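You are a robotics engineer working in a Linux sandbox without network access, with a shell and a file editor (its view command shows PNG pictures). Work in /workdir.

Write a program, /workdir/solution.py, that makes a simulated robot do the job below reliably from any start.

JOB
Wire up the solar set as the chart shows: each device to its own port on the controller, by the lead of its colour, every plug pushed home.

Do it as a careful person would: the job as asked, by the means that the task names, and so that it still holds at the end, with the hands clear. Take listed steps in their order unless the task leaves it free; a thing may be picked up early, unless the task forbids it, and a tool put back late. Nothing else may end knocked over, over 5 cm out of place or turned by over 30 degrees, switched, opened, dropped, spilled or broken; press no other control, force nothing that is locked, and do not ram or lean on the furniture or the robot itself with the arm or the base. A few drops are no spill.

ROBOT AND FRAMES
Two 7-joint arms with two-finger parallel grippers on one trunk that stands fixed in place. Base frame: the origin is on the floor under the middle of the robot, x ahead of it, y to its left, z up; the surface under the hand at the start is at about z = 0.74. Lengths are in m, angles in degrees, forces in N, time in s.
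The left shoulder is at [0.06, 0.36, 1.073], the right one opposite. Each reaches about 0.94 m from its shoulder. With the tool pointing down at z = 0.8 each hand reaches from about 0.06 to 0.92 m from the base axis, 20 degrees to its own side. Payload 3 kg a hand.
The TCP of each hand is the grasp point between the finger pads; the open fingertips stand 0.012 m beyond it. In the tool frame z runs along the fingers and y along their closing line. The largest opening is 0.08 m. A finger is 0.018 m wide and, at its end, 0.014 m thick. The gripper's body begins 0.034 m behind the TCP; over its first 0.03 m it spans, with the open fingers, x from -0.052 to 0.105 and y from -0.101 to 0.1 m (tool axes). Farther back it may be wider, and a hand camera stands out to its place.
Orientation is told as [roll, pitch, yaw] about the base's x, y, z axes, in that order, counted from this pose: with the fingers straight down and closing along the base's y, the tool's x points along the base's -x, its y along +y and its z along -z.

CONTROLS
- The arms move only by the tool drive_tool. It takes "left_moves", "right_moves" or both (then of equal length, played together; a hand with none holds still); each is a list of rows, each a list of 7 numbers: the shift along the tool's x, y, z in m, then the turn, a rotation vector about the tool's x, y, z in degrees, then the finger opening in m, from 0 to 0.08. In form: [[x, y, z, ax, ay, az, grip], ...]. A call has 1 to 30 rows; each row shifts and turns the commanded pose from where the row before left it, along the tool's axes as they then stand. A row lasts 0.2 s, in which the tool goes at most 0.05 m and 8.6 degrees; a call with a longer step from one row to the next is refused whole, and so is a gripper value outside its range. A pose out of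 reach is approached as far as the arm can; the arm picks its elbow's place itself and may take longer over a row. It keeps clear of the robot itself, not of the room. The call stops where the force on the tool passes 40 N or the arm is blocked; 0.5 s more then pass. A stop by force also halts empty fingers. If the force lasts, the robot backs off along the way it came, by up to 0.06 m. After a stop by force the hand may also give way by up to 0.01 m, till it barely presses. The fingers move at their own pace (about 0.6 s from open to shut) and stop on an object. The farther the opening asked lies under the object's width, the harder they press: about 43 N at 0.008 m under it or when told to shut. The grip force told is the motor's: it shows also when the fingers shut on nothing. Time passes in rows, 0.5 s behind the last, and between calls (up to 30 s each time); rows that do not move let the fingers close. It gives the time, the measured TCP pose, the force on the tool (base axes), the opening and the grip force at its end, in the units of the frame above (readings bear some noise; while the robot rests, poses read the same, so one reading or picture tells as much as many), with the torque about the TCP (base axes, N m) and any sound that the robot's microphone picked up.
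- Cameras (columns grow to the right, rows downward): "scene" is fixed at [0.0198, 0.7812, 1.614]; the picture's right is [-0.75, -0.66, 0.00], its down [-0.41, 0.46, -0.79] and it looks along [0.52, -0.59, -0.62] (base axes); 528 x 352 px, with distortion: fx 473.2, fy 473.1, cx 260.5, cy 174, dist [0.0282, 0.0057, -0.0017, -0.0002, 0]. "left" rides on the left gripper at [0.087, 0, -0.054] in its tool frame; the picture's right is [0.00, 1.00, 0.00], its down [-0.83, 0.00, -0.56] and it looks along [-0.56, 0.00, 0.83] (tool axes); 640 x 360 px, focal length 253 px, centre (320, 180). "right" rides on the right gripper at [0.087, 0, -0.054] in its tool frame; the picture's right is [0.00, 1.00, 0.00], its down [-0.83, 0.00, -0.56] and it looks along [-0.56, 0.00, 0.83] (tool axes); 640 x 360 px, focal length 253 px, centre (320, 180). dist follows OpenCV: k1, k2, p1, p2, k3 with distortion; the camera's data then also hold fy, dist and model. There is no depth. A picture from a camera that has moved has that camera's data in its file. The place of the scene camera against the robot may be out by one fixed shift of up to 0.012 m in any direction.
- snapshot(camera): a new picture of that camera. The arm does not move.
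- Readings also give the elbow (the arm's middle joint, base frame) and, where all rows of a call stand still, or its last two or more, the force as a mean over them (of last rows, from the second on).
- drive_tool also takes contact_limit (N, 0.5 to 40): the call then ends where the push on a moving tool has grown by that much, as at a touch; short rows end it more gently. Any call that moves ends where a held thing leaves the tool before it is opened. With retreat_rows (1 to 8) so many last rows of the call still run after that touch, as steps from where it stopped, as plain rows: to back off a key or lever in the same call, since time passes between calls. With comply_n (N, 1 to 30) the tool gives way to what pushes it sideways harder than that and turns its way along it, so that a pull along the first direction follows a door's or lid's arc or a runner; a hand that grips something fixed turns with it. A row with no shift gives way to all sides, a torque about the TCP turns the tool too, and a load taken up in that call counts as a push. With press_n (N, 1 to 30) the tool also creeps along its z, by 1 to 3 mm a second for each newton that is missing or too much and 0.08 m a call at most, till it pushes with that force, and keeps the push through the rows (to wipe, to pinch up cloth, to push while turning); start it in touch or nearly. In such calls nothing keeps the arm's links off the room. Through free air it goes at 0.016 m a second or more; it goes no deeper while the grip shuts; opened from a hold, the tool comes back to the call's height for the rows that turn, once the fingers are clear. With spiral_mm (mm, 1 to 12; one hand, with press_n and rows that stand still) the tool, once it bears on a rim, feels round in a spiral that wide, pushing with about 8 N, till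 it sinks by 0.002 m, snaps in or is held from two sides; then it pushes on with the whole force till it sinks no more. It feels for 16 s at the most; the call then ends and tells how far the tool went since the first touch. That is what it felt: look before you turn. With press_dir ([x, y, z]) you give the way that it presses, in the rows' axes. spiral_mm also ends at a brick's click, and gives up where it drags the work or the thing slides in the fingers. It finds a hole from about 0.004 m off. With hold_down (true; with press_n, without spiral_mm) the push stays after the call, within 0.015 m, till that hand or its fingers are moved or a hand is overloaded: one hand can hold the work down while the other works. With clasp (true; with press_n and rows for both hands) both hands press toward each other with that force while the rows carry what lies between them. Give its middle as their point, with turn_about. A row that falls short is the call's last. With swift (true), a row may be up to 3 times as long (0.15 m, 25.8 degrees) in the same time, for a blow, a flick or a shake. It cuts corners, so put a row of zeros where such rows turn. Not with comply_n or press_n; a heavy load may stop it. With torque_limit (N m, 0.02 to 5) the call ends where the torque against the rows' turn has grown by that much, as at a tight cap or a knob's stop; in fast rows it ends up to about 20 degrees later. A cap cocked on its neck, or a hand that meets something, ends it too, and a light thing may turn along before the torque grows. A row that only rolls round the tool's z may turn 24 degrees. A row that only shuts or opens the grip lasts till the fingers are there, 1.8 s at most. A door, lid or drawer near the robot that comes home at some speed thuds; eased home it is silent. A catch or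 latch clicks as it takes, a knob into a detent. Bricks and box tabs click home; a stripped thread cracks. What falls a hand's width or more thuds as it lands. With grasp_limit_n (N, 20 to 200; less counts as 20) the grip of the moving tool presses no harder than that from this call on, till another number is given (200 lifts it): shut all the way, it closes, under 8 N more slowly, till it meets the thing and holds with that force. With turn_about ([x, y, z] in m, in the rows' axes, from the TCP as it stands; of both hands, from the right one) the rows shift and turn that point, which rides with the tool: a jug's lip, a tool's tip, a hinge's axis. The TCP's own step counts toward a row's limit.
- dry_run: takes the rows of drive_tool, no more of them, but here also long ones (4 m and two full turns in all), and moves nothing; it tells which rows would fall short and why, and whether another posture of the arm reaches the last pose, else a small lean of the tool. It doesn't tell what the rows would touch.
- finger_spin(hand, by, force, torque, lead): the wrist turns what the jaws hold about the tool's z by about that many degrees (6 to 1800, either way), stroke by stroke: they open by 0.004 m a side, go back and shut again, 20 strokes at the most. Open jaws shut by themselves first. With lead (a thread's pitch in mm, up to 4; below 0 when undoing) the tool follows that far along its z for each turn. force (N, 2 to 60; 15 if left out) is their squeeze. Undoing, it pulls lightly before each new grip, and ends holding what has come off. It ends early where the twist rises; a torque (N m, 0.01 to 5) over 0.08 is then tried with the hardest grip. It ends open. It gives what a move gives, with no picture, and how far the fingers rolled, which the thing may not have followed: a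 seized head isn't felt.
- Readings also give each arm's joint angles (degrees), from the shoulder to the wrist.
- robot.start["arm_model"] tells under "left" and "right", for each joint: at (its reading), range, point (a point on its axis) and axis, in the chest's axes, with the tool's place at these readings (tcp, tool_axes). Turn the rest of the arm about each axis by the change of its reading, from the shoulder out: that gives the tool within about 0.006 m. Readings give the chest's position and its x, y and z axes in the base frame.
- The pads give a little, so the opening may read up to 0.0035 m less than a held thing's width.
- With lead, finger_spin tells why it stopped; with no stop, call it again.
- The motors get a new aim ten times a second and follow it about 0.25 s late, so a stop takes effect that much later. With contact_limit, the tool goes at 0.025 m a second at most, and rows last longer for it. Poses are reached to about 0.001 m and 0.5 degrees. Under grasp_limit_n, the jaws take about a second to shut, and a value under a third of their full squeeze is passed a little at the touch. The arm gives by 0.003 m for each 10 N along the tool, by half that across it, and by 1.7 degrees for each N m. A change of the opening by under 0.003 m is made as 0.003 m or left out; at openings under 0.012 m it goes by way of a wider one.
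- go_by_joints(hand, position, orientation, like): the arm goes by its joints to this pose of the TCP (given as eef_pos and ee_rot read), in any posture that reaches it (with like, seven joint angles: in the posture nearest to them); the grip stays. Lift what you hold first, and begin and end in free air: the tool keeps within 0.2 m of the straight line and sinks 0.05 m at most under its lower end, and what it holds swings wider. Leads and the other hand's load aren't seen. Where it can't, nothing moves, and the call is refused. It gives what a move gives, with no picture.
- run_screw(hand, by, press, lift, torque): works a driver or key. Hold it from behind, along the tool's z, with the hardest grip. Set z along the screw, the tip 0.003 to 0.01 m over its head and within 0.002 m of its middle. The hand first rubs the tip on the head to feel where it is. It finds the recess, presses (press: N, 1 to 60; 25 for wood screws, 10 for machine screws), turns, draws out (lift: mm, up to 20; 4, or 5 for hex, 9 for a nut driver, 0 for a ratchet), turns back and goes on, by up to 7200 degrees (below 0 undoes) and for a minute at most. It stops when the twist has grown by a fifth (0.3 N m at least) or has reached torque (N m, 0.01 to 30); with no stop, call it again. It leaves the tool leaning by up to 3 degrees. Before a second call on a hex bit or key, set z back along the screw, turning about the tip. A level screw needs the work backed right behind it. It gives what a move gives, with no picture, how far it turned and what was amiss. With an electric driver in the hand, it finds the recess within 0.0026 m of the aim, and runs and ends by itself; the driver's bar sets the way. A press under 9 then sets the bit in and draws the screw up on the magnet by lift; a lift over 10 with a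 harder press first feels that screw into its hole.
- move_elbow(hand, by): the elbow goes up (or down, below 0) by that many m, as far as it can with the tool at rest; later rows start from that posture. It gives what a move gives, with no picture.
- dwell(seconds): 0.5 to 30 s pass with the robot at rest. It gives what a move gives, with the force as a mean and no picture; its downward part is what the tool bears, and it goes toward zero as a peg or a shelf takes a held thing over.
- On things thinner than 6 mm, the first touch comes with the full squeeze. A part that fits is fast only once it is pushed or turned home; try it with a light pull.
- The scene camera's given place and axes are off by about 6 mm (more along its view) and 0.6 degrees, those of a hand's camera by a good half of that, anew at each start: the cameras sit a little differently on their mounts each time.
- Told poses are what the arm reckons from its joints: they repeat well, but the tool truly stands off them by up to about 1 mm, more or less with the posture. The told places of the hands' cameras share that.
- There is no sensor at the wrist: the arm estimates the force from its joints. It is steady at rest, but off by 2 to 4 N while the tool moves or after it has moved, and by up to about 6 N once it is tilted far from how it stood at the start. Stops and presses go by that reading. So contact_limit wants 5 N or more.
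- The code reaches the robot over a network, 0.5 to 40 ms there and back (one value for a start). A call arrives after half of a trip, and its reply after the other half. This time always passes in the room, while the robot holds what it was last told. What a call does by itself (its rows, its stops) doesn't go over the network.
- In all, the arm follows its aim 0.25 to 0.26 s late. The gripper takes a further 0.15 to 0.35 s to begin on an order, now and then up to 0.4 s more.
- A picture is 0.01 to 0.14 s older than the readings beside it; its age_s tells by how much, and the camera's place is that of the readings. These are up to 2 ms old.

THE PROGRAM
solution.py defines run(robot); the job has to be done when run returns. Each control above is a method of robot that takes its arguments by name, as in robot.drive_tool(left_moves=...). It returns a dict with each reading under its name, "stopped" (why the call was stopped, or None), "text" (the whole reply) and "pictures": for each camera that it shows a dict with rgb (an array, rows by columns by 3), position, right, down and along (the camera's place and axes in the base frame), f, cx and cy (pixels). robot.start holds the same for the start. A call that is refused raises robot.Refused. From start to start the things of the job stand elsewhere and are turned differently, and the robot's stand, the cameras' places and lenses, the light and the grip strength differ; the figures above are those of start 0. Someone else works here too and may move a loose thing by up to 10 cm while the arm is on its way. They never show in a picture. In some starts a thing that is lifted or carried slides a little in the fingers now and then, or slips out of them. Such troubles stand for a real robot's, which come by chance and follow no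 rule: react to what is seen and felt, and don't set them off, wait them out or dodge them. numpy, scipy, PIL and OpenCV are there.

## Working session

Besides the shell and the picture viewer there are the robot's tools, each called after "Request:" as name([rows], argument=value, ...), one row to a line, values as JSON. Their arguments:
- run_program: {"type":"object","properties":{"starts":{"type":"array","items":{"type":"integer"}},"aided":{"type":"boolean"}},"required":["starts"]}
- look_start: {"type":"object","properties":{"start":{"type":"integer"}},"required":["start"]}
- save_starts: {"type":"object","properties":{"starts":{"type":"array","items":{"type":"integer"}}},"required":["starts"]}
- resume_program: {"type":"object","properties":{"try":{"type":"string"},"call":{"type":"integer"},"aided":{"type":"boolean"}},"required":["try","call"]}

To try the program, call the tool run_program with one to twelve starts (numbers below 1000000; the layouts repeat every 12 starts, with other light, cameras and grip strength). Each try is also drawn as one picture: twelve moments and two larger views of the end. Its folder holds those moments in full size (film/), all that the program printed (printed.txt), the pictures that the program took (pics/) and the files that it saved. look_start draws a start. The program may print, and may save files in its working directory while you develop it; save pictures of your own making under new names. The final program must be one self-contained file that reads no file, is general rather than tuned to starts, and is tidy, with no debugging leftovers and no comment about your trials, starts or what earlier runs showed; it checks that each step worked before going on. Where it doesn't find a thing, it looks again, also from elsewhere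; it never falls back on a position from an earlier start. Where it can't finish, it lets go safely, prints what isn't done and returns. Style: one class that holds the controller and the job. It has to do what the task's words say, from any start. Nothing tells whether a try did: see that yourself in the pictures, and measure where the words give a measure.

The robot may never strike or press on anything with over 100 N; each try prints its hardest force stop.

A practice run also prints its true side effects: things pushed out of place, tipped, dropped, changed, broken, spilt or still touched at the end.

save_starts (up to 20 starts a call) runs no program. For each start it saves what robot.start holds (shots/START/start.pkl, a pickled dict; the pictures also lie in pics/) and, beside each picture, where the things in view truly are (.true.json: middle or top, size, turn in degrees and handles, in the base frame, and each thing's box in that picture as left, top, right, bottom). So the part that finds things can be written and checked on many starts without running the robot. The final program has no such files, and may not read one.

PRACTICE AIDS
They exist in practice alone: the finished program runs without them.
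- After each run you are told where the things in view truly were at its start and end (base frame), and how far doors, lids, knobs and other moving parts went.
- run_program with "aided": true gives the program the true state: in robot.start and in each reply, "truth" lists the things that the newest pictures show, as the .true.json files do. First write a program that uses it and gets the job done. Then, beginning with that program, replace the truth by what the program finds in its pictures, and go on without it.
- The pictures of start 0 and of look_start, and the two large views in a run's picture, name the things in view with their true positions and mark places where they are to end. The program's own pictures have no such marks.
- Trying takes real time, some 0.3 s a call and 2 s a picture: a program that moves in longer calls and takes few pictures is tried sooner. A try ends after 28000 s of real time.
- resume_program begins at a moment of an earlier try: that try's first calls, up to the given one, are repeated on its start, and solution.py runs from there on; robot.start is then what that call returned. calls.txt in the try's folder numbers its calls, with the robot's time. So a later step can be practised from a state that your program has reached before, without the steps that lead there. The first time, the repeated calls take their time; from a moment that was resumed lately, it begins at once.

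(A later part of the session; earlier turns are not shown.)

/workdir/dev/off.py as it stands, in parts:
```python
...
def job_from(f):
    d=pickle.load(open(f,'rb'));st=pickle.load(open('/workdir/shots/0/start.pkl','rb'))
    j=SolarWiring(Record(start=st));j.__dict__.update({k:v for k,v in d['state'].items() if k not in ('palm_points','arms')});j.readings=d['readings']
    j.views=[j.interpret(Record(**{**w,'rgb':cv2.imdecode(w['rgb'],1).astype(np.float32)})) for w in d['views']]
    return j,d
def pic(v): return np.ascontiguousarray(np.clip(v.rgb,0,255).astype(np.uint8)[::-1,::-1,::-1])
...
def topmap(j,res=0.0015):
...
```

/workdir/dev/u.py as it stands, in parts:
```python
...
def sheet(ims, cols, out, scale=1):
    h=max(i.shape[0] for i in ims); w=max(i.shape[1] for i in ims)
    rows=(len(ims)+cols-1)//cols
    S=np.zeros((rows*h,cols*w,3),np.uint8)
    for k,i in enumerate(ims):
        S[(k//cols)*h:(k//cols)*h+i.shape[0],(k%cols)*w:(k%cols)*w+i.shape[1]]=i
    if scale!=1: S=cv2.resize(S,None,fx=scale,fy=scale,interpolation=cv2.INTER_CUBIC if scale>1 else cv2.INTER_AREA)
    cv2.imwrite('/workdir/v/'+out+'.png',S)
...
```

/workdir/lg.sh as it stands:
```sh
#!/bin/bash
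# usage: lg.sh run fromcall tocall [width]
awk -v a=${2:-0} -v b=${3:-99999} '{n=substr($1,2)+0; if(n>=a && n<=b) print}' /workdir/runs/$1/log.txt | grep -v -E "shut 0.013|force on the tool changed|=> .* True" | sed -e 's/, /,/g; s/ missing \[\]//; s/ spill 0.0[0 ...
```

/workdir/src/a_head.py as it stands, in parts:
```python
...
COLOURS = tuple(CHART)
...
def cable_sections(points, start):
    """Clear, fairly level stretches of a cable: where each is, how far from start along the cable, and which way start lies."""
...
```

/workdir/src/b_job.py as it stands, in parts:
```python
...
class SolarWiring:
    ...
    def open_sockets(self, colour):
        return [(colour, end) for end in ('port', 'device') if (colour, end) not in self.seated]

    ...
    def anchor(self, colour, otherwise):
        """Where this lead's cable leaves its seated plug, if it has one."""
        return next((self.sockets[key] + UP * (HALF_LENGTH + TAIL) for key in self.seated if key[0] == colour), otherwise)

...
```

Request:
run_program(starts=[24,25,26,27,28,29,30,31,32,33,34,35])

```text
start 24: the program ran to its end; ended at 1419 s after 569 calls; force stops 0; side effects: none; picture: runs/018_start24/film.png
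truly, at the start (base frame, m): red lead middle [0.611, 0.204, 0.743]; red plug middle [0.546, 0.066, 0.747], turned 66.0 degrees; red plug middle [0.59, 0.066, 0.747], turned 57.0 degrees; yellow lead middle [0.609, -0.307, 0.743]; yellow plug middle [0.566, -0.17, 0.747], turned 115.0 degrees; yellow plug middle [0.607, -0.155, 0.747], turned 100.0 degrees; blue lead middle [0.758, 0.263, 0.743]; blue plug middle [0.709, 0.131, 0.747], turned 53.0 degrees; blue plug middle [0.749, 0.111, 0.747], turned 70.0 degrees; white lead middle [0.736, -0.378, 0.743]; white plug middle [0.645, -0.259, 0.747], turned 116.0 degrees; white plug middle [0.684, -0.238, 0.747], turned 122.0 degrees; green lead middle [0.567, 0.284, 0.743]; green plug middle [0.553, 0.136, 0.747], turned 98.0 degrees; green plug middle [0.597, 0.138, 0.747], turned 120.0 degrees; lingonberry tartlet middle [0.675, 0.48, 0.752], turned -43.0 degrees
truly, at the end (base frame, m): red lead middle [0.775, 0.093, 0.803]; red plug middle [0.675, 0.058, 0.793], turned 170.0 degrees; red plug middle [0.82, 0.15, 0.827], turned 160.0 degrees; yellow lead middle [0.772, 0.157, 0.827]; yellow plug middle [0.675, 0.015, 0.793], turned 1.0 degrees; yellow plug middle [0.82, 0.32, 0.788], turned -20.0 degrees; blue lead middle [0.725, -0.198, 0.807]; blue plug middle [0.675, -0.031, 0.793], turned -177.0 degrees; blue plug middle [0.819, -0.38, 0.783], turned 111.0 degrees; white lead middle [0.799, -0.07, 0.79]; white plug middle [0.675, -0.074, 0.792], turned -20.0 degrees; white plug middle [0.82, -0.031, 0.785], turned -30.0 degrees; green lead middle [0.798, -0.159, 0.811]; green plug middle [0.675, -0.118, 0.792], turned -139.0 degrees; green plug middle [0.819, -0.209, 0.799], turned -151.0 degrees;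 bilberry tartlet middle [0.595, 0.55, 0.752], turned -90.0 degrees
All five leads are plugged in.
w+ w+ b+c b+ b+t b+ r+ r+t r+ g+ g+t g+ y+ y+t y- y+ 1420s real 2521s

start 25: the program ran to its end; ended at 1540 s after 600 calls; force stops 0; side effects: none; picture: runs/018_start25/film.png
truly, at the start (base frame, m): red lead middle [0.681, 0.286, 0.743]; red plug middle [0.623, 0.148, 0.747], turned 91.0 degrees; red plug middle [0.665, 0.137, 0.747], turned 76.0 degrees; yellow lead middle [0.584, -0.29, 0.744]; yellow plug middle [0.541, -0.148, 0.747], turned 99.0 degrees; yellow plug middle [0.585, -0.142, 0.747], turned 114.0 degrees; blue lead middle [0.747, 0.261, 0.743]; blue plug middle [0.717, 0.114, 0.747], turned 73.0 degrees; blue plug middle [0.761, 0.111, 0.747], turned 62.0 degrees; white lead middle [0.574, -0.392, 0.743]; white plug middle [0.556, -0.243, 0.747], turned 86.0 degrees; white plug middle [0.6, -0.244, 0.747], turned 93.0 degrees; green lead middle [0.559, 0.198, 0.743]; green plug middle [0.524, 0.053, 0.747], turned 83.0 degrees; green plug middle [0.568, 0.049, 0.747], turned 88.0 degrees; lingonberry tartlet middle [0.675, 0.43, 0.752], turned -43.0 degrees
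truly, at the end (base frame, m): red lead middle [0.786, 0.109, 0.825]; red plug middle [0.675, 0.008, 0.792], turned 176.0 degrees; red plug middle [0.82, 0.1, 0.827], turned -70.0 degrees; yellow lead middle [0.722, 0.081, 0.818]; yellow plug middle [0.675, -0.035, 0.792], turned -1.0 degrees; yellow plug middle [0.82, 0.269, 0.788], turned 178.0 degrees; blue lead middle [0.749, -0.273, 0.795]; blue plug middle [0.675, -0.08, 0.792], turned -177.0 degrees; blue plug middle [0.82, -0.43, 0.782], turned 145.0 degrees; white lead middle [0.788, -0.168, 0.816]; white plug middle [0.82, -0.08, 0.784], turned 65.0 degrees; white plug middle [0.675, -0.124, 0.792], turned -10.0 degrees; green lead middle [0.766, -0.235, 0.79]; green plug middle [0.675, -0.168, 0.792], turned 145.0 degrees; green plug middle [0.82, -0.26, 0.799], turned 39.0 degrees
All five leads are plugged in.
g+ g+t g+ b+ b- b+c b+ r+ r+ y+ y+t y- y- y+ w+ w+t w+ 1540s real 2871s

start 26: the program ran to its end; ended at 1911 s after 753 calls; force stops 0; side effects: none; picture: runs/018_start26/film.png
truly, at the start (base frame, m): red lead middle [0.578, 0.065, 0.743]; red plug middle [0.486, -0.054, 0.747], turned -174.0 degrees; red plug middle [0.525, -0.075, 0.747], turned 62.0 degrees; yellow lead middle [0.545, -0.421, 0.743]; yellow plug middle [0.466, -0.294, 0.747], turned 114.0 degrees; yellow plug middle [0.506, -0.277, 0.747], turned 101.0 degrees; blue lead middle [0.648, 0.183, 0.744]; blue plug middle [0.637, 0.035, 0.747], turned -86.0 degrees; blue plug middle [0.681, 0.036, 0.747], turned 99.0 degrees; white lead middle [0.683, -0.488, 0.743]; white plug middle [0.598, -0.365, 0.747], turned 114.0 degrees; white plug middle [0.637, -0.345, 0.747], turned 119.0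 degrees; green lead middle [0.564, 0.185, 0.743]; green plug middle [0.516, 0.045, 0.747], turned -114.0 degrees; green plug middle [0.562, 0.034, 0.747], turned -96.0 degrees; lingonberry tartlet middle [0.625, 0.38, 0.752], turned -43.0 degrees
truly, at the end (base frame, m): red lead middle [0.694, 0.031, 0.778]; red plug middle [0.625, -0.042, 0.792], turned 80.0 degrees; red plug middle [0.617, 0.005, 0.747], turned -133.0 degrees; yellow lead middle [0.671, 0.037, 0.821]; yellow plug middle [0.625, -0.086, 0.793], turned -1.0 degrees; yellow plug middle [0.77, 0.22, 0.788], turned 140.0 degrees; blue lead middle [0.686, -0.327, 0.812]; blue plug middle [0.625, -0.131, 0.792], turned -179.0 degrees; blue plug middle [0.769, -0.48, 0.783], turned 140.0 degrees; white lead middle [0.751, -0.191, 0.803]; white plug middle [0.625, -0.174, 0.792], turned 28.0 degrees; white plug middle [0.77, -0.13, 0.785], turned -151.0 degrees; green lead middle [0.739, -0.204, 0.819]; green plug middle [0.625, -0.218, 0.793], turned -180.0 degrees; green plug middle [0.769, -0.31, 0.799], turned -110.0 degrees
Not done: red lead at the battery
w+ w+ g+ g+t g+ b+ b+t b+ r+t r+c r+ r-c r-c r-c r-c y+ y+t y+ r-c r-c r-c r-c r-c r-c r-c r-c 1911s real 3011s

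start 27: the program ran to its end; ended at 1685 s after 681 calls; force stops 0; side effects: none; picture: runs/018_start27/film.png
truly, at the start (base frame, m): red lead middle [0.688, 0.279, 0.743]; red plug middle [0.623, 0.141, 0.747], turned 72.0 degrees; red plug middle [0.666, 0.135, 0.747], turned -107.0 degrees; yellow lead middle [0.547, -0.308, 0.743]; yellow plug middle [0.515, -0.162, 0.747], turned 95.0 degrees; yellow plug middle [0.559, -0.159, 0.747], turned 81.0 degrees; blue lead middle [0.738, 0.31, 0.744]; blue plug middle [0.71, 0.162, 0.747], turned -18.0 degrees; blue plug middle [0.753, 0.162, 0.747], turned 11.0 degrees; white lead middle [0.632, -0.344, 0.743]; white plug middle [0.653, -0.195, 0.747], turned 71.0 degrees; white plug middle [0.695, -0.208, 0.747], turned 77.0 degrees; green lead middle [0.539, 0.266, 0.743]; green plug middle [0.528, 0.117, 0.747], turned 92.0 degrees; green plug middle [0.572, 0.12, 0.747], turned 97.0 degrees; lingonberry tartlet middle [0.675, 0.48, 0.752], turned -43.0 degrees
truly, at the end (base frame, m): red lead middle [0.771, 0.133, 0.811]; red plug middle [0.675, 0.058, 0.792], turned -124.0 degrees; red plug middle [0.82, 0.15, 0.826], turned 160.0 degrees; yellow lead middle [0.72, 0.139, 0.803]; yellow plug middle [0.675, 0.014, 0.793], turned -6.0 degrees; yellow plug middle [0.819, 0.32, 0.789], turned 157.0 degrees; blue lead middle [0.75, -0.209, 0.808]; blue plug middle [0.675, -0.031, 0.792], turned -178.0 degrees; blue plug middle [0.82, -0.38, 0.782], turned 159.0 degrees; white lead middle [0.801, -0.068, 0.791]; white plug middle [0.82, -0.03, 0.784], turned 150.0 degrees; white plug middle [0.675, -0.074, 0.792], turned 49.0 degrees; green lead middle [0.798, -0.121,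 0.813]; green plug middle [0.675, -0.118, 0.792], turned -170.0 degrees; green plug middle [0.82, -0.211, 0.799], turned -92.0 degrees; bilberry tartlet middle [0.595, 0.55, 0.752], turned -90.0 degrees
All five leads are plugged in.
w+ w+t w+ g+ g+ b+ b+t b+ r+ r-c reseat r+t r- r- r+ r+t r+ y+ y+t y+ 1685s real 2806s

start 28: the program ran to its end; ended at 1717 s after 655 calls; force stops 0; side effects: none; picture: runs/018_start28/film.png
truly, at the start (base frame, m): red lead middle [0.538, 0.17, 0.743]; red plug middle [0.467, 0.046, 0.747], turned 72.0 degrees; red plug middle [0.507, 0.064, 0.747], turned -134.0 degrees; yellow lead middle [0.558, -0.223, 0.743]; yellow plug middle [0.493, -0.088, 0.747], turned 108.0 degrees; yellow plug middle [0.535, -0.075, 0.747], turned 95.0 degrees; blue lead middle [0.663, 0.296, 0.743]; blue plug middle [0.636, 0.149, 0.747], turned 75.0 degrees; blue plug middle [0.68, 0.147, 0.747], turned 64.0 degrees; white lead middle [0.684, -0.369, 0.743]; white plug middle [0.647, -0.229, 0.747], turned 115.0 degrees; white plug middle [0.689, -0.216, 0.747], turned 101.0 degrees; green lead middle [0.457, 0.295, 0.743]; green plug middle [0.459, 0.145, 0.747], turned 101.0 degrees; green plug middle [0.503, 0.153, 0.747], turned 138.0 degrees; lingonberry tartlet middle [0.625, 0.48, 0.752], turned -43.0 degrees
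truly, at the end (base frame, m): red lead middle [0.715, 0.097, 0.801]; red plug middle [0.625, 0.058, 0.793], turned 171.0 degrees; red plug middle [0.77, 0.15, 0.826], turned -71.0 degrees; yellow lead middle [0.675, 0.134, 0.821]; yellow plug middle [0.625, 0.014, 0.792], turned -1.0 degrees; yellow plug middle [0.77, 0.32, 0.788], turned -110.0 degrees; blue lead middle [0.754, -0.179, 0.828]; blue plug middle [0.625, -0.03, 0.792], turned 171.0 degrees; blue plug middle [0.77, -0.38, 0.782], turned -159.0 degrees; white lead middle [0.706, -0.119, 0.784]; white plug middle [0.625, -0.074, 0.792], turned -38.0 degrees; white plug middle [0.77, -0.031, 0.785], turned -149.0 degrees; green lead middle [0.744, -0.106, 0.813]; green plug middle [0.625, -0.118, 0.792], turned -145.0 degrees; green plug middle [0.769, -0.21, 0.799], turned -134.0 degrees; bilberry tartlet middle [0.545, 0.55, 0.752], turned -90.0 degrees
All five leads are plugged in.
w+ w+t w- w+t w+ g+ g+ b+ b+ r+ r- r+ y+t y+ y+t y+ 1717s real 3295s

start 29: the program ran to its end; ended at 1375 s after 546 calls; force stops 1, the hardest at 40 N; side effects: none; picture: runs/018_start29/film.png
truly, at the start (base frame, m): red lead middle [0.604, 0.085, 0.743]; red plug middle [0.524, -0.043, 0.747], turned 82.0 degrees; red plug middle [0.568, -0.04, 0.747], turned 109.0 degrees; yellow lead middle [0.532, -0.38, 0.743]; yellow plug middle [0.533, -0.23, 0.747], turned 82.0 degrees; yellow plug middle [0.576, -0.237, 0.747], turned 68.0 degrees; blue lead middle [0.69, 0.249, 0.743]; blue plug middle [0.64, 0.108, 0.747], turned 86.0 degrees; blue plug middle [0.683, 0.099, 0.747], turned 55.0 degrees; white lead middle [0.696, -0.446, 0.743]; white plug middle [0.706, -0.296,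 0.747], turned 76.0 degrees; white plug middle [0.749, -0.306, 0.747], turned 81.0 degrees; green lead middle [0.58, 0.242, 0.743]; green plug middle [0.527, 0.103, 0.747], turned 75.0 degrees; green plug middle [0.569, 0.093, 0.747], turned 87.0 degrees; lingonberry tartlet middle [0.675, 0.38, 0.752], turned -43.0 degrees
truly, at the end (base frame, m): red lead middle [0.773, 0.027, 0.812]; red plug middle [0.675, -0.042, 0.793], turned -179.0 degrees; red plug middle [0.82, 0.05, 0.826], turned -67.0 degrees; yellow lead middle [0.719, 0.037, 0.807]; yellow plug middle [0.675, -0.086, 0.793], turned 0.0 degrees; yellow plug middle [0.82, 0.22, 0.788], turned 139.0 degrees; blue lead middle [0.77, -0.304, 0.809]; blue plug middle [0.675, -0.13, 0.792], turned -179.0 degrees; blue plug middle [0.82, -0.48, 0.782], turned -130.0 degrees; white lead middle [0.782, -0.246, 0.814]; white plug middle [0.675, -0.174, 0.793], turned -19.0 degrees; white plug middle [0.82, -0.13, 0.784], turned -61.0 degrees; green lead middle [0.795, -0.239, 0.8]; green plug middle [0.675, -0.218, 0.794], turned 176.0 degrees; green plug middle [0.819, -0.31, 0.799], turned -90.0 degrees; bilberry tartlet middle [0.595, 0.45, 0.752], turned -90.0 degrees
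truly, parts that move: pie box inner wall turns from 90 (shut) to 0 (open) degrees: -0 at the start, -0 to -0 on the way, -0 at the end
All five leads are plugged in.
w+ w+ g+ g- g+ r+ r+ b+ b+t b+ y+ y+t y+ 1375s real 2720s

start 30: the program ran to its end; ended at 1345 s after 532 calls; force stops 0; side effects: none; picture: runs/018_start30/film.png
truly, at the start (base frame, m): red lead middle [0.428, 0.055, 0.737]; red plug middle [0.496, -0.078, 0.747], turned -107.0 degrees; red plug middle [0.532, -0.052, 0.747], turned -148.0 degrees; yellow lead middle [0.552, -0.359, 0.743]; yellow plug middle [0.472, -0.24, 0.747], turned 133.0 degrees; yellow plug middle [0.507, -0.213, 0.747], turned 118.0 degrees; blue lead middle [0.679, 0.234, 0.743]; blue plug middle [0.642, 0.089, 0.747], turned 71.0 degrees; blue plug middle [0.686, 0.084, 0.747], turned 60.0 degrees; white lead middle [0.632, -0.501, 0.743]; white plug middle [0.606, -0.353, 0.747], turned 91.0 degrees; white plug middle [0.65, -0.352, 0.747], turned 92.0 degrees; green lead middle [0.453, 0.18, 0.742]; green plug middle [0.506, 0.04, 0.747], turned -166.0 degrees; green plug middle [0.544, 0.062, 0.747], turned -164.0 degrees; lingonberry tartlet middle [0.625, 0.38, 0.752], turned -43.0 degrees
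truly, at the end (base frame, m): red lead middle [0.724, 0.011, 0.814]; red plug middle [0.625, -0.042, 0.792], turned 166.0 degrees; red plug middle [0.77, 0.05, 0.826], turned 160.0 degrees; yellow lead middle [0.682, 0.056, 0.825]; yellow plug middle [0.625, -0.086, 0.792], turned -7.0 degrees; yellow plug middle [0.769, 0.219, 0.789], turned -17.0 degrees; blue lead middle [0.727, -0.295, 0.82]; blue plug middle [0.77, -0.48, 0.782], turned 140.0 degrees; blue plug middle [0.625, -0.131, 0.793], turned -180.0 degrees; white lead middle [0.759, -0.134, 0.829]; white plug middle [0.769, -0.131, 0.785], turned 61.0 degrees; white plug middle [0.625, -0.174, 0.792], turned 65.0 degrees; green lead middle [0.744, -0.229, 0.795]; green plug middle [0.625, -0.218, 0.793], turned -130.0 degrees; green plug middle [0.77, -0.31, 0.798], turned -109.0 degrees; bilberry tartlet middle [0.545, 0.45, 0.752], turned -90.0 degrees
truly, parts that move: pie box left front ear turns from 90 (shut) to 0 (open) degrees: -0 at the start, -0 to -0 on the way, -0 at the end
All five leads are plugged in.
w+ w+t w+ g+ g+ b+ b+t b+ r+ r+t r+ y+ y+t y+ 1345s real 2413s

start 31: the program ran to its end; ended at 1221 s after 496 calls; force stops 0; side effects: none; picture: runs/018_start31/film.png
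truly, at the start (base frame, m): red lead middle [0.646, 0.223, 0.743]; red plug middle [0.628, 0.075, 0.747], turned 16.0 degrees; red plug middle [0.671, 0.076, 0.747], turned 90.0 degrees; yellow lead middle [0.56, -0.427, 0.743]; yellow plug middle [0.568, -0.277, 0.747], turned 79.0 degrees; yellow plug middle [0.611, -0.286, 0.747], turned 43.0 degrees; blue lead middle [0.718, 0.299, 0.743]; blue plug middle [0.681, 0.151, 0.747], turned 89.0 degrees; blue plug middle [0.725, 0.154, 0.747], turned 100.0 degrees; white lead middle [0.63, -0.27, 0.743]; white plug middle [0.532, -0.153, 0.747], turned 123.0 degrees; white plug middle [0.575, -0.143, 0.747], turned 84.0 degrees; green lead middle [0.597, 0.233, 0.744]; green plug middle [0.521, 0.112, 0.747], turned -44.0 degrees; green plug middle [0.556, 0.083, 0.747], turned 24.0 degrees; lingonberry tartlet middle [0.675, 0.43, 0.752], turned -43.0 degrees
truly, at the end (base frame, m): red lead middle [0.774, 0.101, 0.823]; red plug middle [0.82, 0.1, 0.826], turned 111.0 degrees; red plug middle [0.675, 0.008, 0.792], turned 171.0 degrees; yellow lead middle [0.723, 0.09, 0.818]; yellow plug middle [0.82, 0.27, 0.788], turned -40.0 degrees; yellow plug middle [0.675, -0.036, 0.792], turned -1.0 degrees; blue lead middle [0.798, -0.239, 0.825]; blue plug middle [0.82, -0.43, 0.783], turned 141.0 degrees; blue plug middle [0.675, -0.08, 0.792], turned 175.0 degrees; white lead middle [0.8, -0.102, 0.794]; white plug middle [0.675, -0.124, 0.792], turned -21.0 degrees; white plug middle [0.82, -0.08, 0.784], turned 59.0 degrees; green lead middle [0.797, -0.182, 0.802]; green plug middle [0.675, -0.168, 0.792], turned -175.0 degrees; green plug middle [0.82, -0.26, 0.798], turned -68.0 degrees; bilberry tartlet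 middle [0.595, 0.5, 0.752], turned -90.0 degrees
All five leads are plugged in.
w+ w+c w+ g+ g+ b+ b+t b+ r+ r+ y+ y+t y+ 1221s real 2254s

start 32: the program ran to its end; ended at 1869 s after 873 calls; force stops 0; side effects: none; picture: runs/018_start32/film.png
truly, at the start (base frame, m): red lead middle [0.554, 0.069, 0.743]; red plug middle [0.51, -0.074, 0.747], turned 101.0 degrees; red plug middle [0.554, -0.08, 0.747], turned 100.0 degrees; yellow lead middle [0.61, -0.396, 0.743]; yellow plug middle [0.537, -0.265, 0.747], turned 111.0 degrees; yellow plug middle [0.578, -0.249, 0.747], turned 98.0 degrees; blue lead middle [0.67, 0.193, 0.744]; blue plug middle [0.683, 0.05, 0.747], turned 1.0 degrees; blue plug middle [0.732, 0.051, 0.747], turned 107.0 degrees; white lead middle [0.719, -0.519, 0.743]; white plug middle [0.665, -0.379, 0.747], turned 100.0 degrees; white plug middle [0.708, -0.369, 0.747], turned 106.0 degrees; green lead middle [0.603, 0.155, 0.744]; green plug middle [0.559, 0.01, 0.747], turned 103.0 degrees; green plug middle [0.657, 0.011, 0.747], turned 43.0 degrees; lingonberry tartlet middle [0.675, 0.33, 0.752], turned -43.0 degrees
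truly, at the end (base frame, m): red lead middle [0.781, -0.061, 0.803]; red plug middle [0.871, -0.025, 0.819], turned -123.0 degrees; red plug middle [0.675, -0.092, 0.792], turned 166.0 degrees; yellow lead middle [0.741, -0.012, 0.844]; yellow plug middle [0.675, -0.135, 0.792], turned 0.0 degrees; yellow plug middle [0.82, 0.17, 0.788], turned -130.0 degrees; blue lead middle [0.806, -0.324, 0.825]; blue plug middle [0.675, -0.18, 0.792], turned -180.0 degrees; blue plug middle [0.82, -0.53, 0.782], turned -70.0 degrees; white lead middle [0.785, -0.295, 0.813]; white plug middle [0.675, -0.224, 0.792], turned -24.0 degrees; white plug middle [0.82, -0.18, 0.784], turned -60.0 degrees; green lead middle [0.752, -0.221, 0.844]; green plug middle [0.675, -0.268, 0.793], turned -139.0 degrees; green plug middle [0.82, -0.36, 0.798], turned -44.0 degrees
truly, parts that move: pie box left front ear turns from 90 (shut) to 0 (open) degrees: -0 at the start, -0 to -0 on the way, -0 at the end
Not done: red lead at the battery
w+ w+ b+ b+ r+ r- r-c r-c r-c g+ g-c g-c g-c g-t y+ y+t y+ g+ r-c r-c r-c r-c r-c r-c r-c r-c 1869s real 3011s

start 33: the program ran to its end; ended at 1197 s after 511 calls; force stops 0; side effects: none; picture: runs/018_start33/film.png
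truly, at the start (base frame, m): red lead middle [0.601, 0.247, 0.743]; red plug middle [0.559, 0.103, 0.747], turned 98.0 degrees; red plug middle [0.602, 0.097, 0.747], turned 82.0 degrees; yellow lead middle [0.613, -0.42, 0.743]; yellow plug middle [0.522, -0.302, 0.747], turned 120.0 degrees; yellow plug middle [0.56, -0.28, 0.747], turned 106.0 degrees; blue lead middle [0.709, 0.251, 0.743]; blue plug middle [0.655, 0.118, 0.747], turned 62.0 degrees; blue plug middle [0.695, 0.099, 0.747], turned 69.0 degrees; white lead middle [0.703, -0.442, 0.743]; white plug middle [0.651, -0.302, 0.747], turned 100.0 degrees; white plug middle [0.694, -0.293, 0.747], turned 105.0 degrees; green lead middle [0.471, 0.124, 0.743]; green plug middle [0.47, -0.026, 0.747], turned 96.0 degrees; green plug middle [0.513, -0.019, 0.747], turned 101.0 degrees; lingonberry tartlet middle [0.625, 0.43, 0.752], turned -43.0 degrees
truly, at the end (base frame, m): red lead middle [0.736, 0.113, 0.829]; red plug middle [0.626, 0.008, 0.792], turned 175.0 degrees; red plug middle [0.77, 0.1, 0.826], turned -69.0 degrees; yellow lead middle [0.737, 0.097, 0.839]; yellow plug middle [0.769, 0.27, 0.789], turned -42.0 degrees; yellow plug middle [0.625, -0.036, 0.792], turned 0.0 degrees; blue lead middle [0.752, -0.225, 0.843]; blue plug middle [0.625, -0.08, 0.792], turned -180.0 degrees; blue plug middle [0.77, -0.43, 0.782], turned -150.0 degrees; white lead middle [0.727, -0.197, 0.825]; white plug middle [0.625, -0.124, 0.792], turned -35.0 degrees; white plug middle [0.77, -0.08, 0.785], turned -56.0 degrees; green lead middle [0.658, -0.199, 0.8]; green plug middle [0.625, -0.168, 0.792], turned 155.0 degrees; green plug middle [0.77, -0.26, 0.798], turned 32.0 degrees; bilberry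 tartlet middle [0.545, 0.5, 0.752], turned -90.0 degrees
All five leads are plugged in.
g+ g+t g+ w+ w+ b+c b+ b+ r+ r+ y+ y+ 1197s real 2143s

start 34: the program ran to its end; ended at 1611 s after 622 calls; force stops 0; side effects: none; picture: runs/018_start34/film.png
truly, at the start (base frame, m): red lead middle [0.607, 0.189, 0.744]; red plug middle [0.636, 0.051, 0.748], turned -69.0 degrees; red plug middle [0.676, 0.048, 0.747], turned 112.0 degrees; yellow lead middle [0.546, -0.481, 0.743]; yellow plug middle [0.569, -0.333, 0.747], turned 73.0 degrees; yellow plug middle [0.611, -0.346, 0.747], turned 41.0 degrees; blue lead middle [0.731, 0.188, 0.743]; blue plug middle [0.712, 0.039, 0.747], turned 78.0 degrees; blue plug middle [0.755, 0.04, 0.747], turned 66.0 degrees; white lead middle [0.638, -0.349, 0.743]; white plug middle [0.551, -0.224, 0.747], turned 120.0 degrees; white plug middle [0.594, -0.217, 0.747], turned 83.0 degrees; green lead middle [0.624, 0.155, 0.744]; green plug middle [0.541, 0.021, 0.747], turned -5.0 degrees; green plug middle [0.59, 0.018, 0.747], turned -9.0 degrees; lingonberry tartlet middle [0.675, 0.38, 0.752], turned -43.0 degrees
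truly, at the end (base frame, m): red lead middle [0.756, 0.03, 0.815]; red plug middle [0.82, 0.05, 0.826], turned 160.0 degrees; red plug middle [0.675, -0.042, 0.792], turned -180.0 degrees; yellow lead middle [0.722, 0.047, 0.811]; yellow plug middle [0.82, 0.22, 0.788], turned -41.0 degrees; yellow plug middle [0.675, -0.086, 0.792], turned -1.0 degrees; blue lead middle [0.771, -0.296, 0.828]; blue plug middle [0.82, -0.48, 0.782], turned -70.0 degrees; blue plug middle [0.675, -0.13, 0.792], turned 86.0 degrees; white lead middle [0.786, -0.151, 0.791]; white plug middle [0.675, -0.174, 0.793], turned 49.0 degrees; white plug middle [0.82, -0.131, 0.785], turned 60.0 degrees; green lead middle [0.767, -0.288, 0.797]; green plug middle [0.675, -0.218, 0.792], turned 178.0 degrees; green plug middle [0.82, -0.31, 0.798], turned 40.0 degrees; bilberry tartlet middle [0.595, 0.45, 0.752], turned -90.0 degrees
All five leads are plugged in.
w+ w+t w+ g+ g+t g+ b+c b+ b+t b+ r+c r-d r+ r+t r+ y+ y+t y+ 1611s real 2875s

start 35: the program ran to its end; ended at 2248 s after 865 calls; force stops 1, the hardest at 40 N; side effects: none; picture: runs/018_start35/film.png
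truly, at the start (base frame, m): red lead middle [0.581, 0.282, 0.743]; red plug middle [0.626, 0.139, 0.747], turned 132.0 degrees; red plug middle [0.666, 0.158, 0.747], turned 116.0 degrees; yellow lead middle [0.469, -0.266, 0.735]; yellow plug middle [0.533, -0.132, 0.747], turned -64.0 degrees; yellow plug middle [0.57, -0.156, 0.747], turned -40.0 degrees; blue lead middle [0.733, 0.279, 0.743]; blue plug middle [0.71, 0.131, 0.747], turned 77.0 degrees; blue plug middle [0.754, 0.131, 0.747], turned 65.0 degrees; white lead middle [0.647, -0.364, 0.743]; white plug middle [0.647, -0.214, 0.747], turned 79.0 degrees; white plug middle [0.691, -0.221, 0.747], turned 84.0 degrees; green lead middle [0.48, 0.19, 0.74]; green plug middle [0.514, 0.044, 0.747], turned -135.0 degrees; green plug middle [0.555, 0.061, 0.747], turned -162.0 degrees; lingonberry tartlet middle [0.675, 0.48, 0.752], turned -43.0 degrees
truly, at the end (base frame, m): red lead middle [0.765, 0.15, 0.804]; red plug middle [0.675, 0.058, 0.792], turned 175.0 degrees; red plug middle [0.82, 0.15, 0.826], turned -110.0 degrees; yellow lead middle [0.782, 0.152, 0.828]; yellow plug middle [0.675, 0.014, 0.793], turned -1.0 degrees; yellow plug middle [0.819, 0.32, 0.789], turned -91.0 degrees; blue lead middle [0.716, -0.247, 0.792]; blue plug middle [0.675, -0.031, 0.793], turned 130.0 degrees; blue plug middle [0.82, -0.38, 0.782], turned -49.0 degrees; white lead middle [0.793, -0.067, 0.786]; white plug middle [0.675, -0.074, 0.793], turned -14.0 degrees; white plug middle [0.822, -0.031, 0.786], turned 64.0 degrees; green lead middle [0.714, -0.13, 0.806]; green plug middle [0.675, -0.118, 0.792], turned -133.0 degrees; green plug middle [0.82, -0.21, 0.798], turned 0.0 degrees
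All five leads are plugged in.
w+ w+t w+ g+ g+t g+ b+ b-c b+c b+t b+t b- b- b- r+ r+t r+ y+ y+ b+t b-c b- b- b- b+ 2248s real 4296s
```

```bash
cd /workdir && ./lg.sh 018_start26 330 560 165; echo ======; ./lg.sh 018_start32 225 400 165
```

```text
[331 814s] SURVEY r[-139,76,7]@-120 r[-91,79,7]@-130 y[-119,-147,7]@113 y[-159,-165,7]@114
[331 814s] TRANSFER red right [-139,76,7] style (0,0,-0.006,0.003) to [-80,170,7] @-120 gcost 2.2 cost 5.7
[344 868s] move failed right off [0.4,-0.0,9.4] 0 0 goal [-83,165,17] 60 F [0.4,0.5,0.7] q [43,40,-4,109,4,31,-24]
[357 890s] SURVEY r[-80,152,7]@-71 y[-119,-147,7]@113 y[-159,-164,7]@114 missing ['red']
[357 890s] TRANSFER red right [-80,152,7] style cable 0.149 to [-30,170,7] @-71 gcost 6.4 cost 9.7
[364 916s] shut 0.0024 37.2
[380 957s] SURVEY r[-99,180,7]@-86 r[-36,199,7]@-59 y[-119,-147,7]@113 y[-159,-164,7]@114
[380 957s] CONNECT ('red','port') right [-99,180,7] style (-40,0,0.007,0.003) 0.03 gcost 2.6 cost 4.7 yaw 94->-10
[392 988s] held True [6.9,0.0,10.7] true None fill 1.00
[400 1015s] touches [2.7,2.5] 15s
[402 1024s] SPIRAL 7.6s depth 10.2 went [' [0.0016,-0.0003,-0.0101]'] : snap F [-0.7,-1.6,-0.3] rot [0.0,-2.1,-0.7] 
[402 1024s] insert True depth 10.2 off [1.6,0.1,-7.7] 23s F [-0.7,-1.6,-0.3]
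[415 1046s] SURVEY r[-9,134,7]@158 y[-119,-147,7]@113 y[-159,-165,7]@114
[415 1046s] TRANSFER red left None style cable 0.170 to [-80,345,7] @107 gcost 7.2 cost 11.1
[422 1072s] shut 0.0 28.6
[425 1078s] => red False
[435 1087s] SURVEY r[-8,134,7]@158 y[-119,-147,7]@113 y[-159,-164,7]@114
[435 1087s] TRANSFER red left None style cable 0.170 to [-80,345,7] @107 gcost 8.1 cost 12.3
[442 1110s] shut 0.0 28.6
[445 1116s] => red False
[455 1125s] SURVEY r[-9,134,7]@159 y[-119,-147,7]@113 y[-159,-165,7]@114
[455 1125s] TRANSFER red left None style cable 0.170 to [-5,345,7] @91 gcost 10.9 cost 13.8
[462 1153s] shut 0.0 27.8
[465 1162s] => red False
[475 1173s] SURVEY r[-8,134,7]@158 y[-119,-147,7]@113 y[-159,-165,7]@114
[475 1173s] TRANSFER red left None style cable 0.170 to [-105,345,7] @137 gcost 9.0 cost 13.9
[482 1203s] shut 0.0 26.0
[485 1209s] => red False
[495 1222s] SURVEY r[-8,134,7]@158 y[-119,-147,7]@113 y[-159,-165,7]@114
[495 1222s] CONNECT ('yellow','port') right [-159,-165,7] style (-45,0,0.01,0.003) 0.03 gcost 2.7 cost 8.5 yaw -66->0
[507 1250s] held True [10.3,0.0,10.3] true None fill 1.00
[515 1284s] touches [-1.1,-1.0] 15s
[517 1288s] SPIRAL 3.7s depth 9.6 went [' [-0.0008,0.0001,-0.0068]'] : snap F [0.8,1.1,0.2] rot [0.0,-2.1,-0.6] 
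[517 1288s] insert True depth 9.6 off [-0.6,-0.5,-10.7] 20s F [0.8,1.1,0.2]
[530 1310s] SURVEY r[-8,134,7]@158 y[-119,-133,7]@171
[530 1310s] TRANSFER yellow right [-119,-133,7] style (-20,0,0.004,0.003) to [-80,320,7] @131 gcost 0.5 cost 5.2
[556 1395s] SURVEY r[-9,134,7]@158 y[-74,314,7]@110
[556 1395s] CONNECT ('yellow','device') left [-74,314,7] style (-40,15,0.007,0.003) 0.036 gcost 1.2 cost 3.0 yaw -55->-40
======
[225 508s] touches [-1.1,-1.0] 15s
[227 513s] SPIRAL 3.8s depth 9.7 went [' [-0.0006,0.0003,-0.0069]'] : snap F [-3.7,1.3,0.2] rot [0.3,-1.9,0.0] 
[227 513s] insert True depth 9.7 off [-0.1,1.1,-10.8] 20s F [-3.7,1.3,0.2]
[240 534s] SURVEY r[-196,109,15]@-113 y[-139,-84,7]@110 y[-97,-69,7]@111 g[-136,180,7]@-146 g[79,-71,7]@130
[240 534s] CONNECT ('red','device') right [-196,109,15] style (-45,0,0.007,0.003) 0.03 gcost 0.0 cost 1.6 yaw 67->20
[249 559s] shut 0.0126 35.7
[252 562s] held True [7.6,0.0,10.8] true None fill 0.99 open 0.0126
[260 597s] touches [-1.3,-1.1] 15s
[262 610s] SPIRAL 11.6s depth 15.3 went [' [0.0001,0.0042,-0.0151]']  F [-1.4,1.6,0.3] rot [0.1,0.1,2.0]  the held thing left the tool; the commanded pose 
[263 612s] PRESS 28 rock 0.0 2.1s depth 15.4 went []  F [-10.9,-2.9,27.8] rot [-0.1,-1.1,0.0] 
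[264 614s] PRESS 28 rock 4.0 2.1s depth 15.2 went []  F [-16.9,-6.4,29.5] rot [-0.1,4.3,0.1] 
[265 616s] PRESS 28 rock 4.0 2.1s depth 14.9 went []  F [-20.4,-8.5,30.0] rot [0.1,4.0,-0.3] 
[266 618s] PRESS 28 rock -4.0 2.1s depth 15.0 went []  F [-15.7,-5.8,26.8] rot [0.0,-4.2,0.3] 
[267 620s] PRESS 28 rock -4.0 2.1s depth 15.4 went []  F [-11.6,-4.1,27.2] rot [0.0,-4.1,-0.1] 
[268 622s] PRESS 28 rock -4.0 2.2s depth 15.6 went []  F [-6.8,-1.5,27.5] rot [0.1,-4.2,-0.1] 
[269 624s] PRESS 28 rock -4.0 2.1s depth 15.8 went []  F [-3.1,-0.2,28.3] rot [0.0,-4.2,-0.1] 
[270 627s] PRESS 28 rock 4.0 2.2s depth 15.4 went []  F [-7.7,-1.8,27.1] rot [-0.1,4.2,0.1] 
[271 629s] PRESS 28 rock 4.0 2.1s depth 15.1 went []  F [-12.2,-4.6,29.9] rot [0.0,4.3,-0.1] 
[272 631s] PRESS 8 rock 0.0 2.1s depth 15.0 went []  F [-3.6,-1.5,8.7] rot [0.0,0.8,0.0] 
[280 654s] touches [-9.5,-8.7] 20s
[281 655s] insert False depth -2.2 off [1.3,4.8,-7.3] 73s F [-1.5,0.7,-1.1]
[286 665s] => red False
[296 676s] SURVEY y[-138,-85,7]@110 y[-97,-70,7]@110 g[-157,171,7]@-170 g[79,-72,7]@108 missing ['red']
[306 686s] SURVEY y[-97,-69,7]@111 y[-138,-85,7]@109 g[-156,172,7]@-171 g[70,-50,24]@-97 missing ['red']
[306 686s] TRANSFER red left None style cable 0.170 to [-105,345,7] @112 gcost 8.0 cost 13.4
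[313 712s] shut 0.0 28.1
[316 724s] => red False
[326 734s] SURVEY y[-139,-85,7]@110 y[-97,-70,7]@110 g[-157,171,7]@-171 g[78,-71,8]@-73 missing ['red']
[336 745s] SURVEY y[-138,-85,7]@110 y[-97,-70,7]@111 g[-157,171,7]@-171 g[78,-71,8]@-73 missing ['red']
[336 745s] TRANSFER red left None style cable 0.170 to [-80,345,7] @107 gcost 7.6 cost 12.1
[343 764s] shut 0.0 27.6
[346 771s] => red False
[356 781s] SURVEY y[-138,-85,7]@110 y[-97,-69,7]@110 g[-157,171,7]@-171 g[70,-47,27]@-60 missing ['red']
[366 791s] SURVEY y[-138,-85,7]@111 y[-97,-70,7]@110 g[-157,171,7]@-171 g[69,-49,25]@-123 missing ['red']
[366 791s] TRANSFER red left None style cable 0.170 to [-80,345,7] @107 gcost 7.0 cost 12.3
[373 815s] shut 0.0 25.7
[376 827s] => red False
[386 837s] SURVEY y[-138,-84,7]@110 y[-97,-70,7]@110 g[-157,171,7]@-170 g[70,-48,28]@89 missing ['red']
[386 837s] CONNECT ('green','port') right [-157,171,7] style (-45,0,0.007,0.003) 0.03 gcost 0.5 cost 3.8 yaw 10->40
[398 865s] held True [6.8,0.0,10.5] true None fill 1.00
```

```bash
cd /workdir/dev && cat > v1.py <<'E'
from off import *
ims=[]
for f in sys.argv[1:]:
    r,k=f.split(':');j,d=job_from(glob.glob(f'/workdir/runs/{r}/k{int(k):04d}*')[0])
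    im,P=topmap(j,0.0016)
    for c in COLOURS:
        if j.open_sockets(c) and len(j.open_sockets(c))==1:
            for s in cable_sections(j.cables[c],j.anchor(c,j.centre)): cv2.circle(im,P(s.point),4,(255,0,255),1)
    ims+=[im]
    v=min(j.views,key=lambda w:abs(w.position[1]-j.centre[1]-0.03));ims.append(pic(v))
    v=max(j.views,key=lambda w:w.position[1]);ims.append(pic(v))
sheet(ims,3,'a')
E
python3 v1.py 018_start26:415 018_start32:240 018_start32:296
```

```text
(no output)
```

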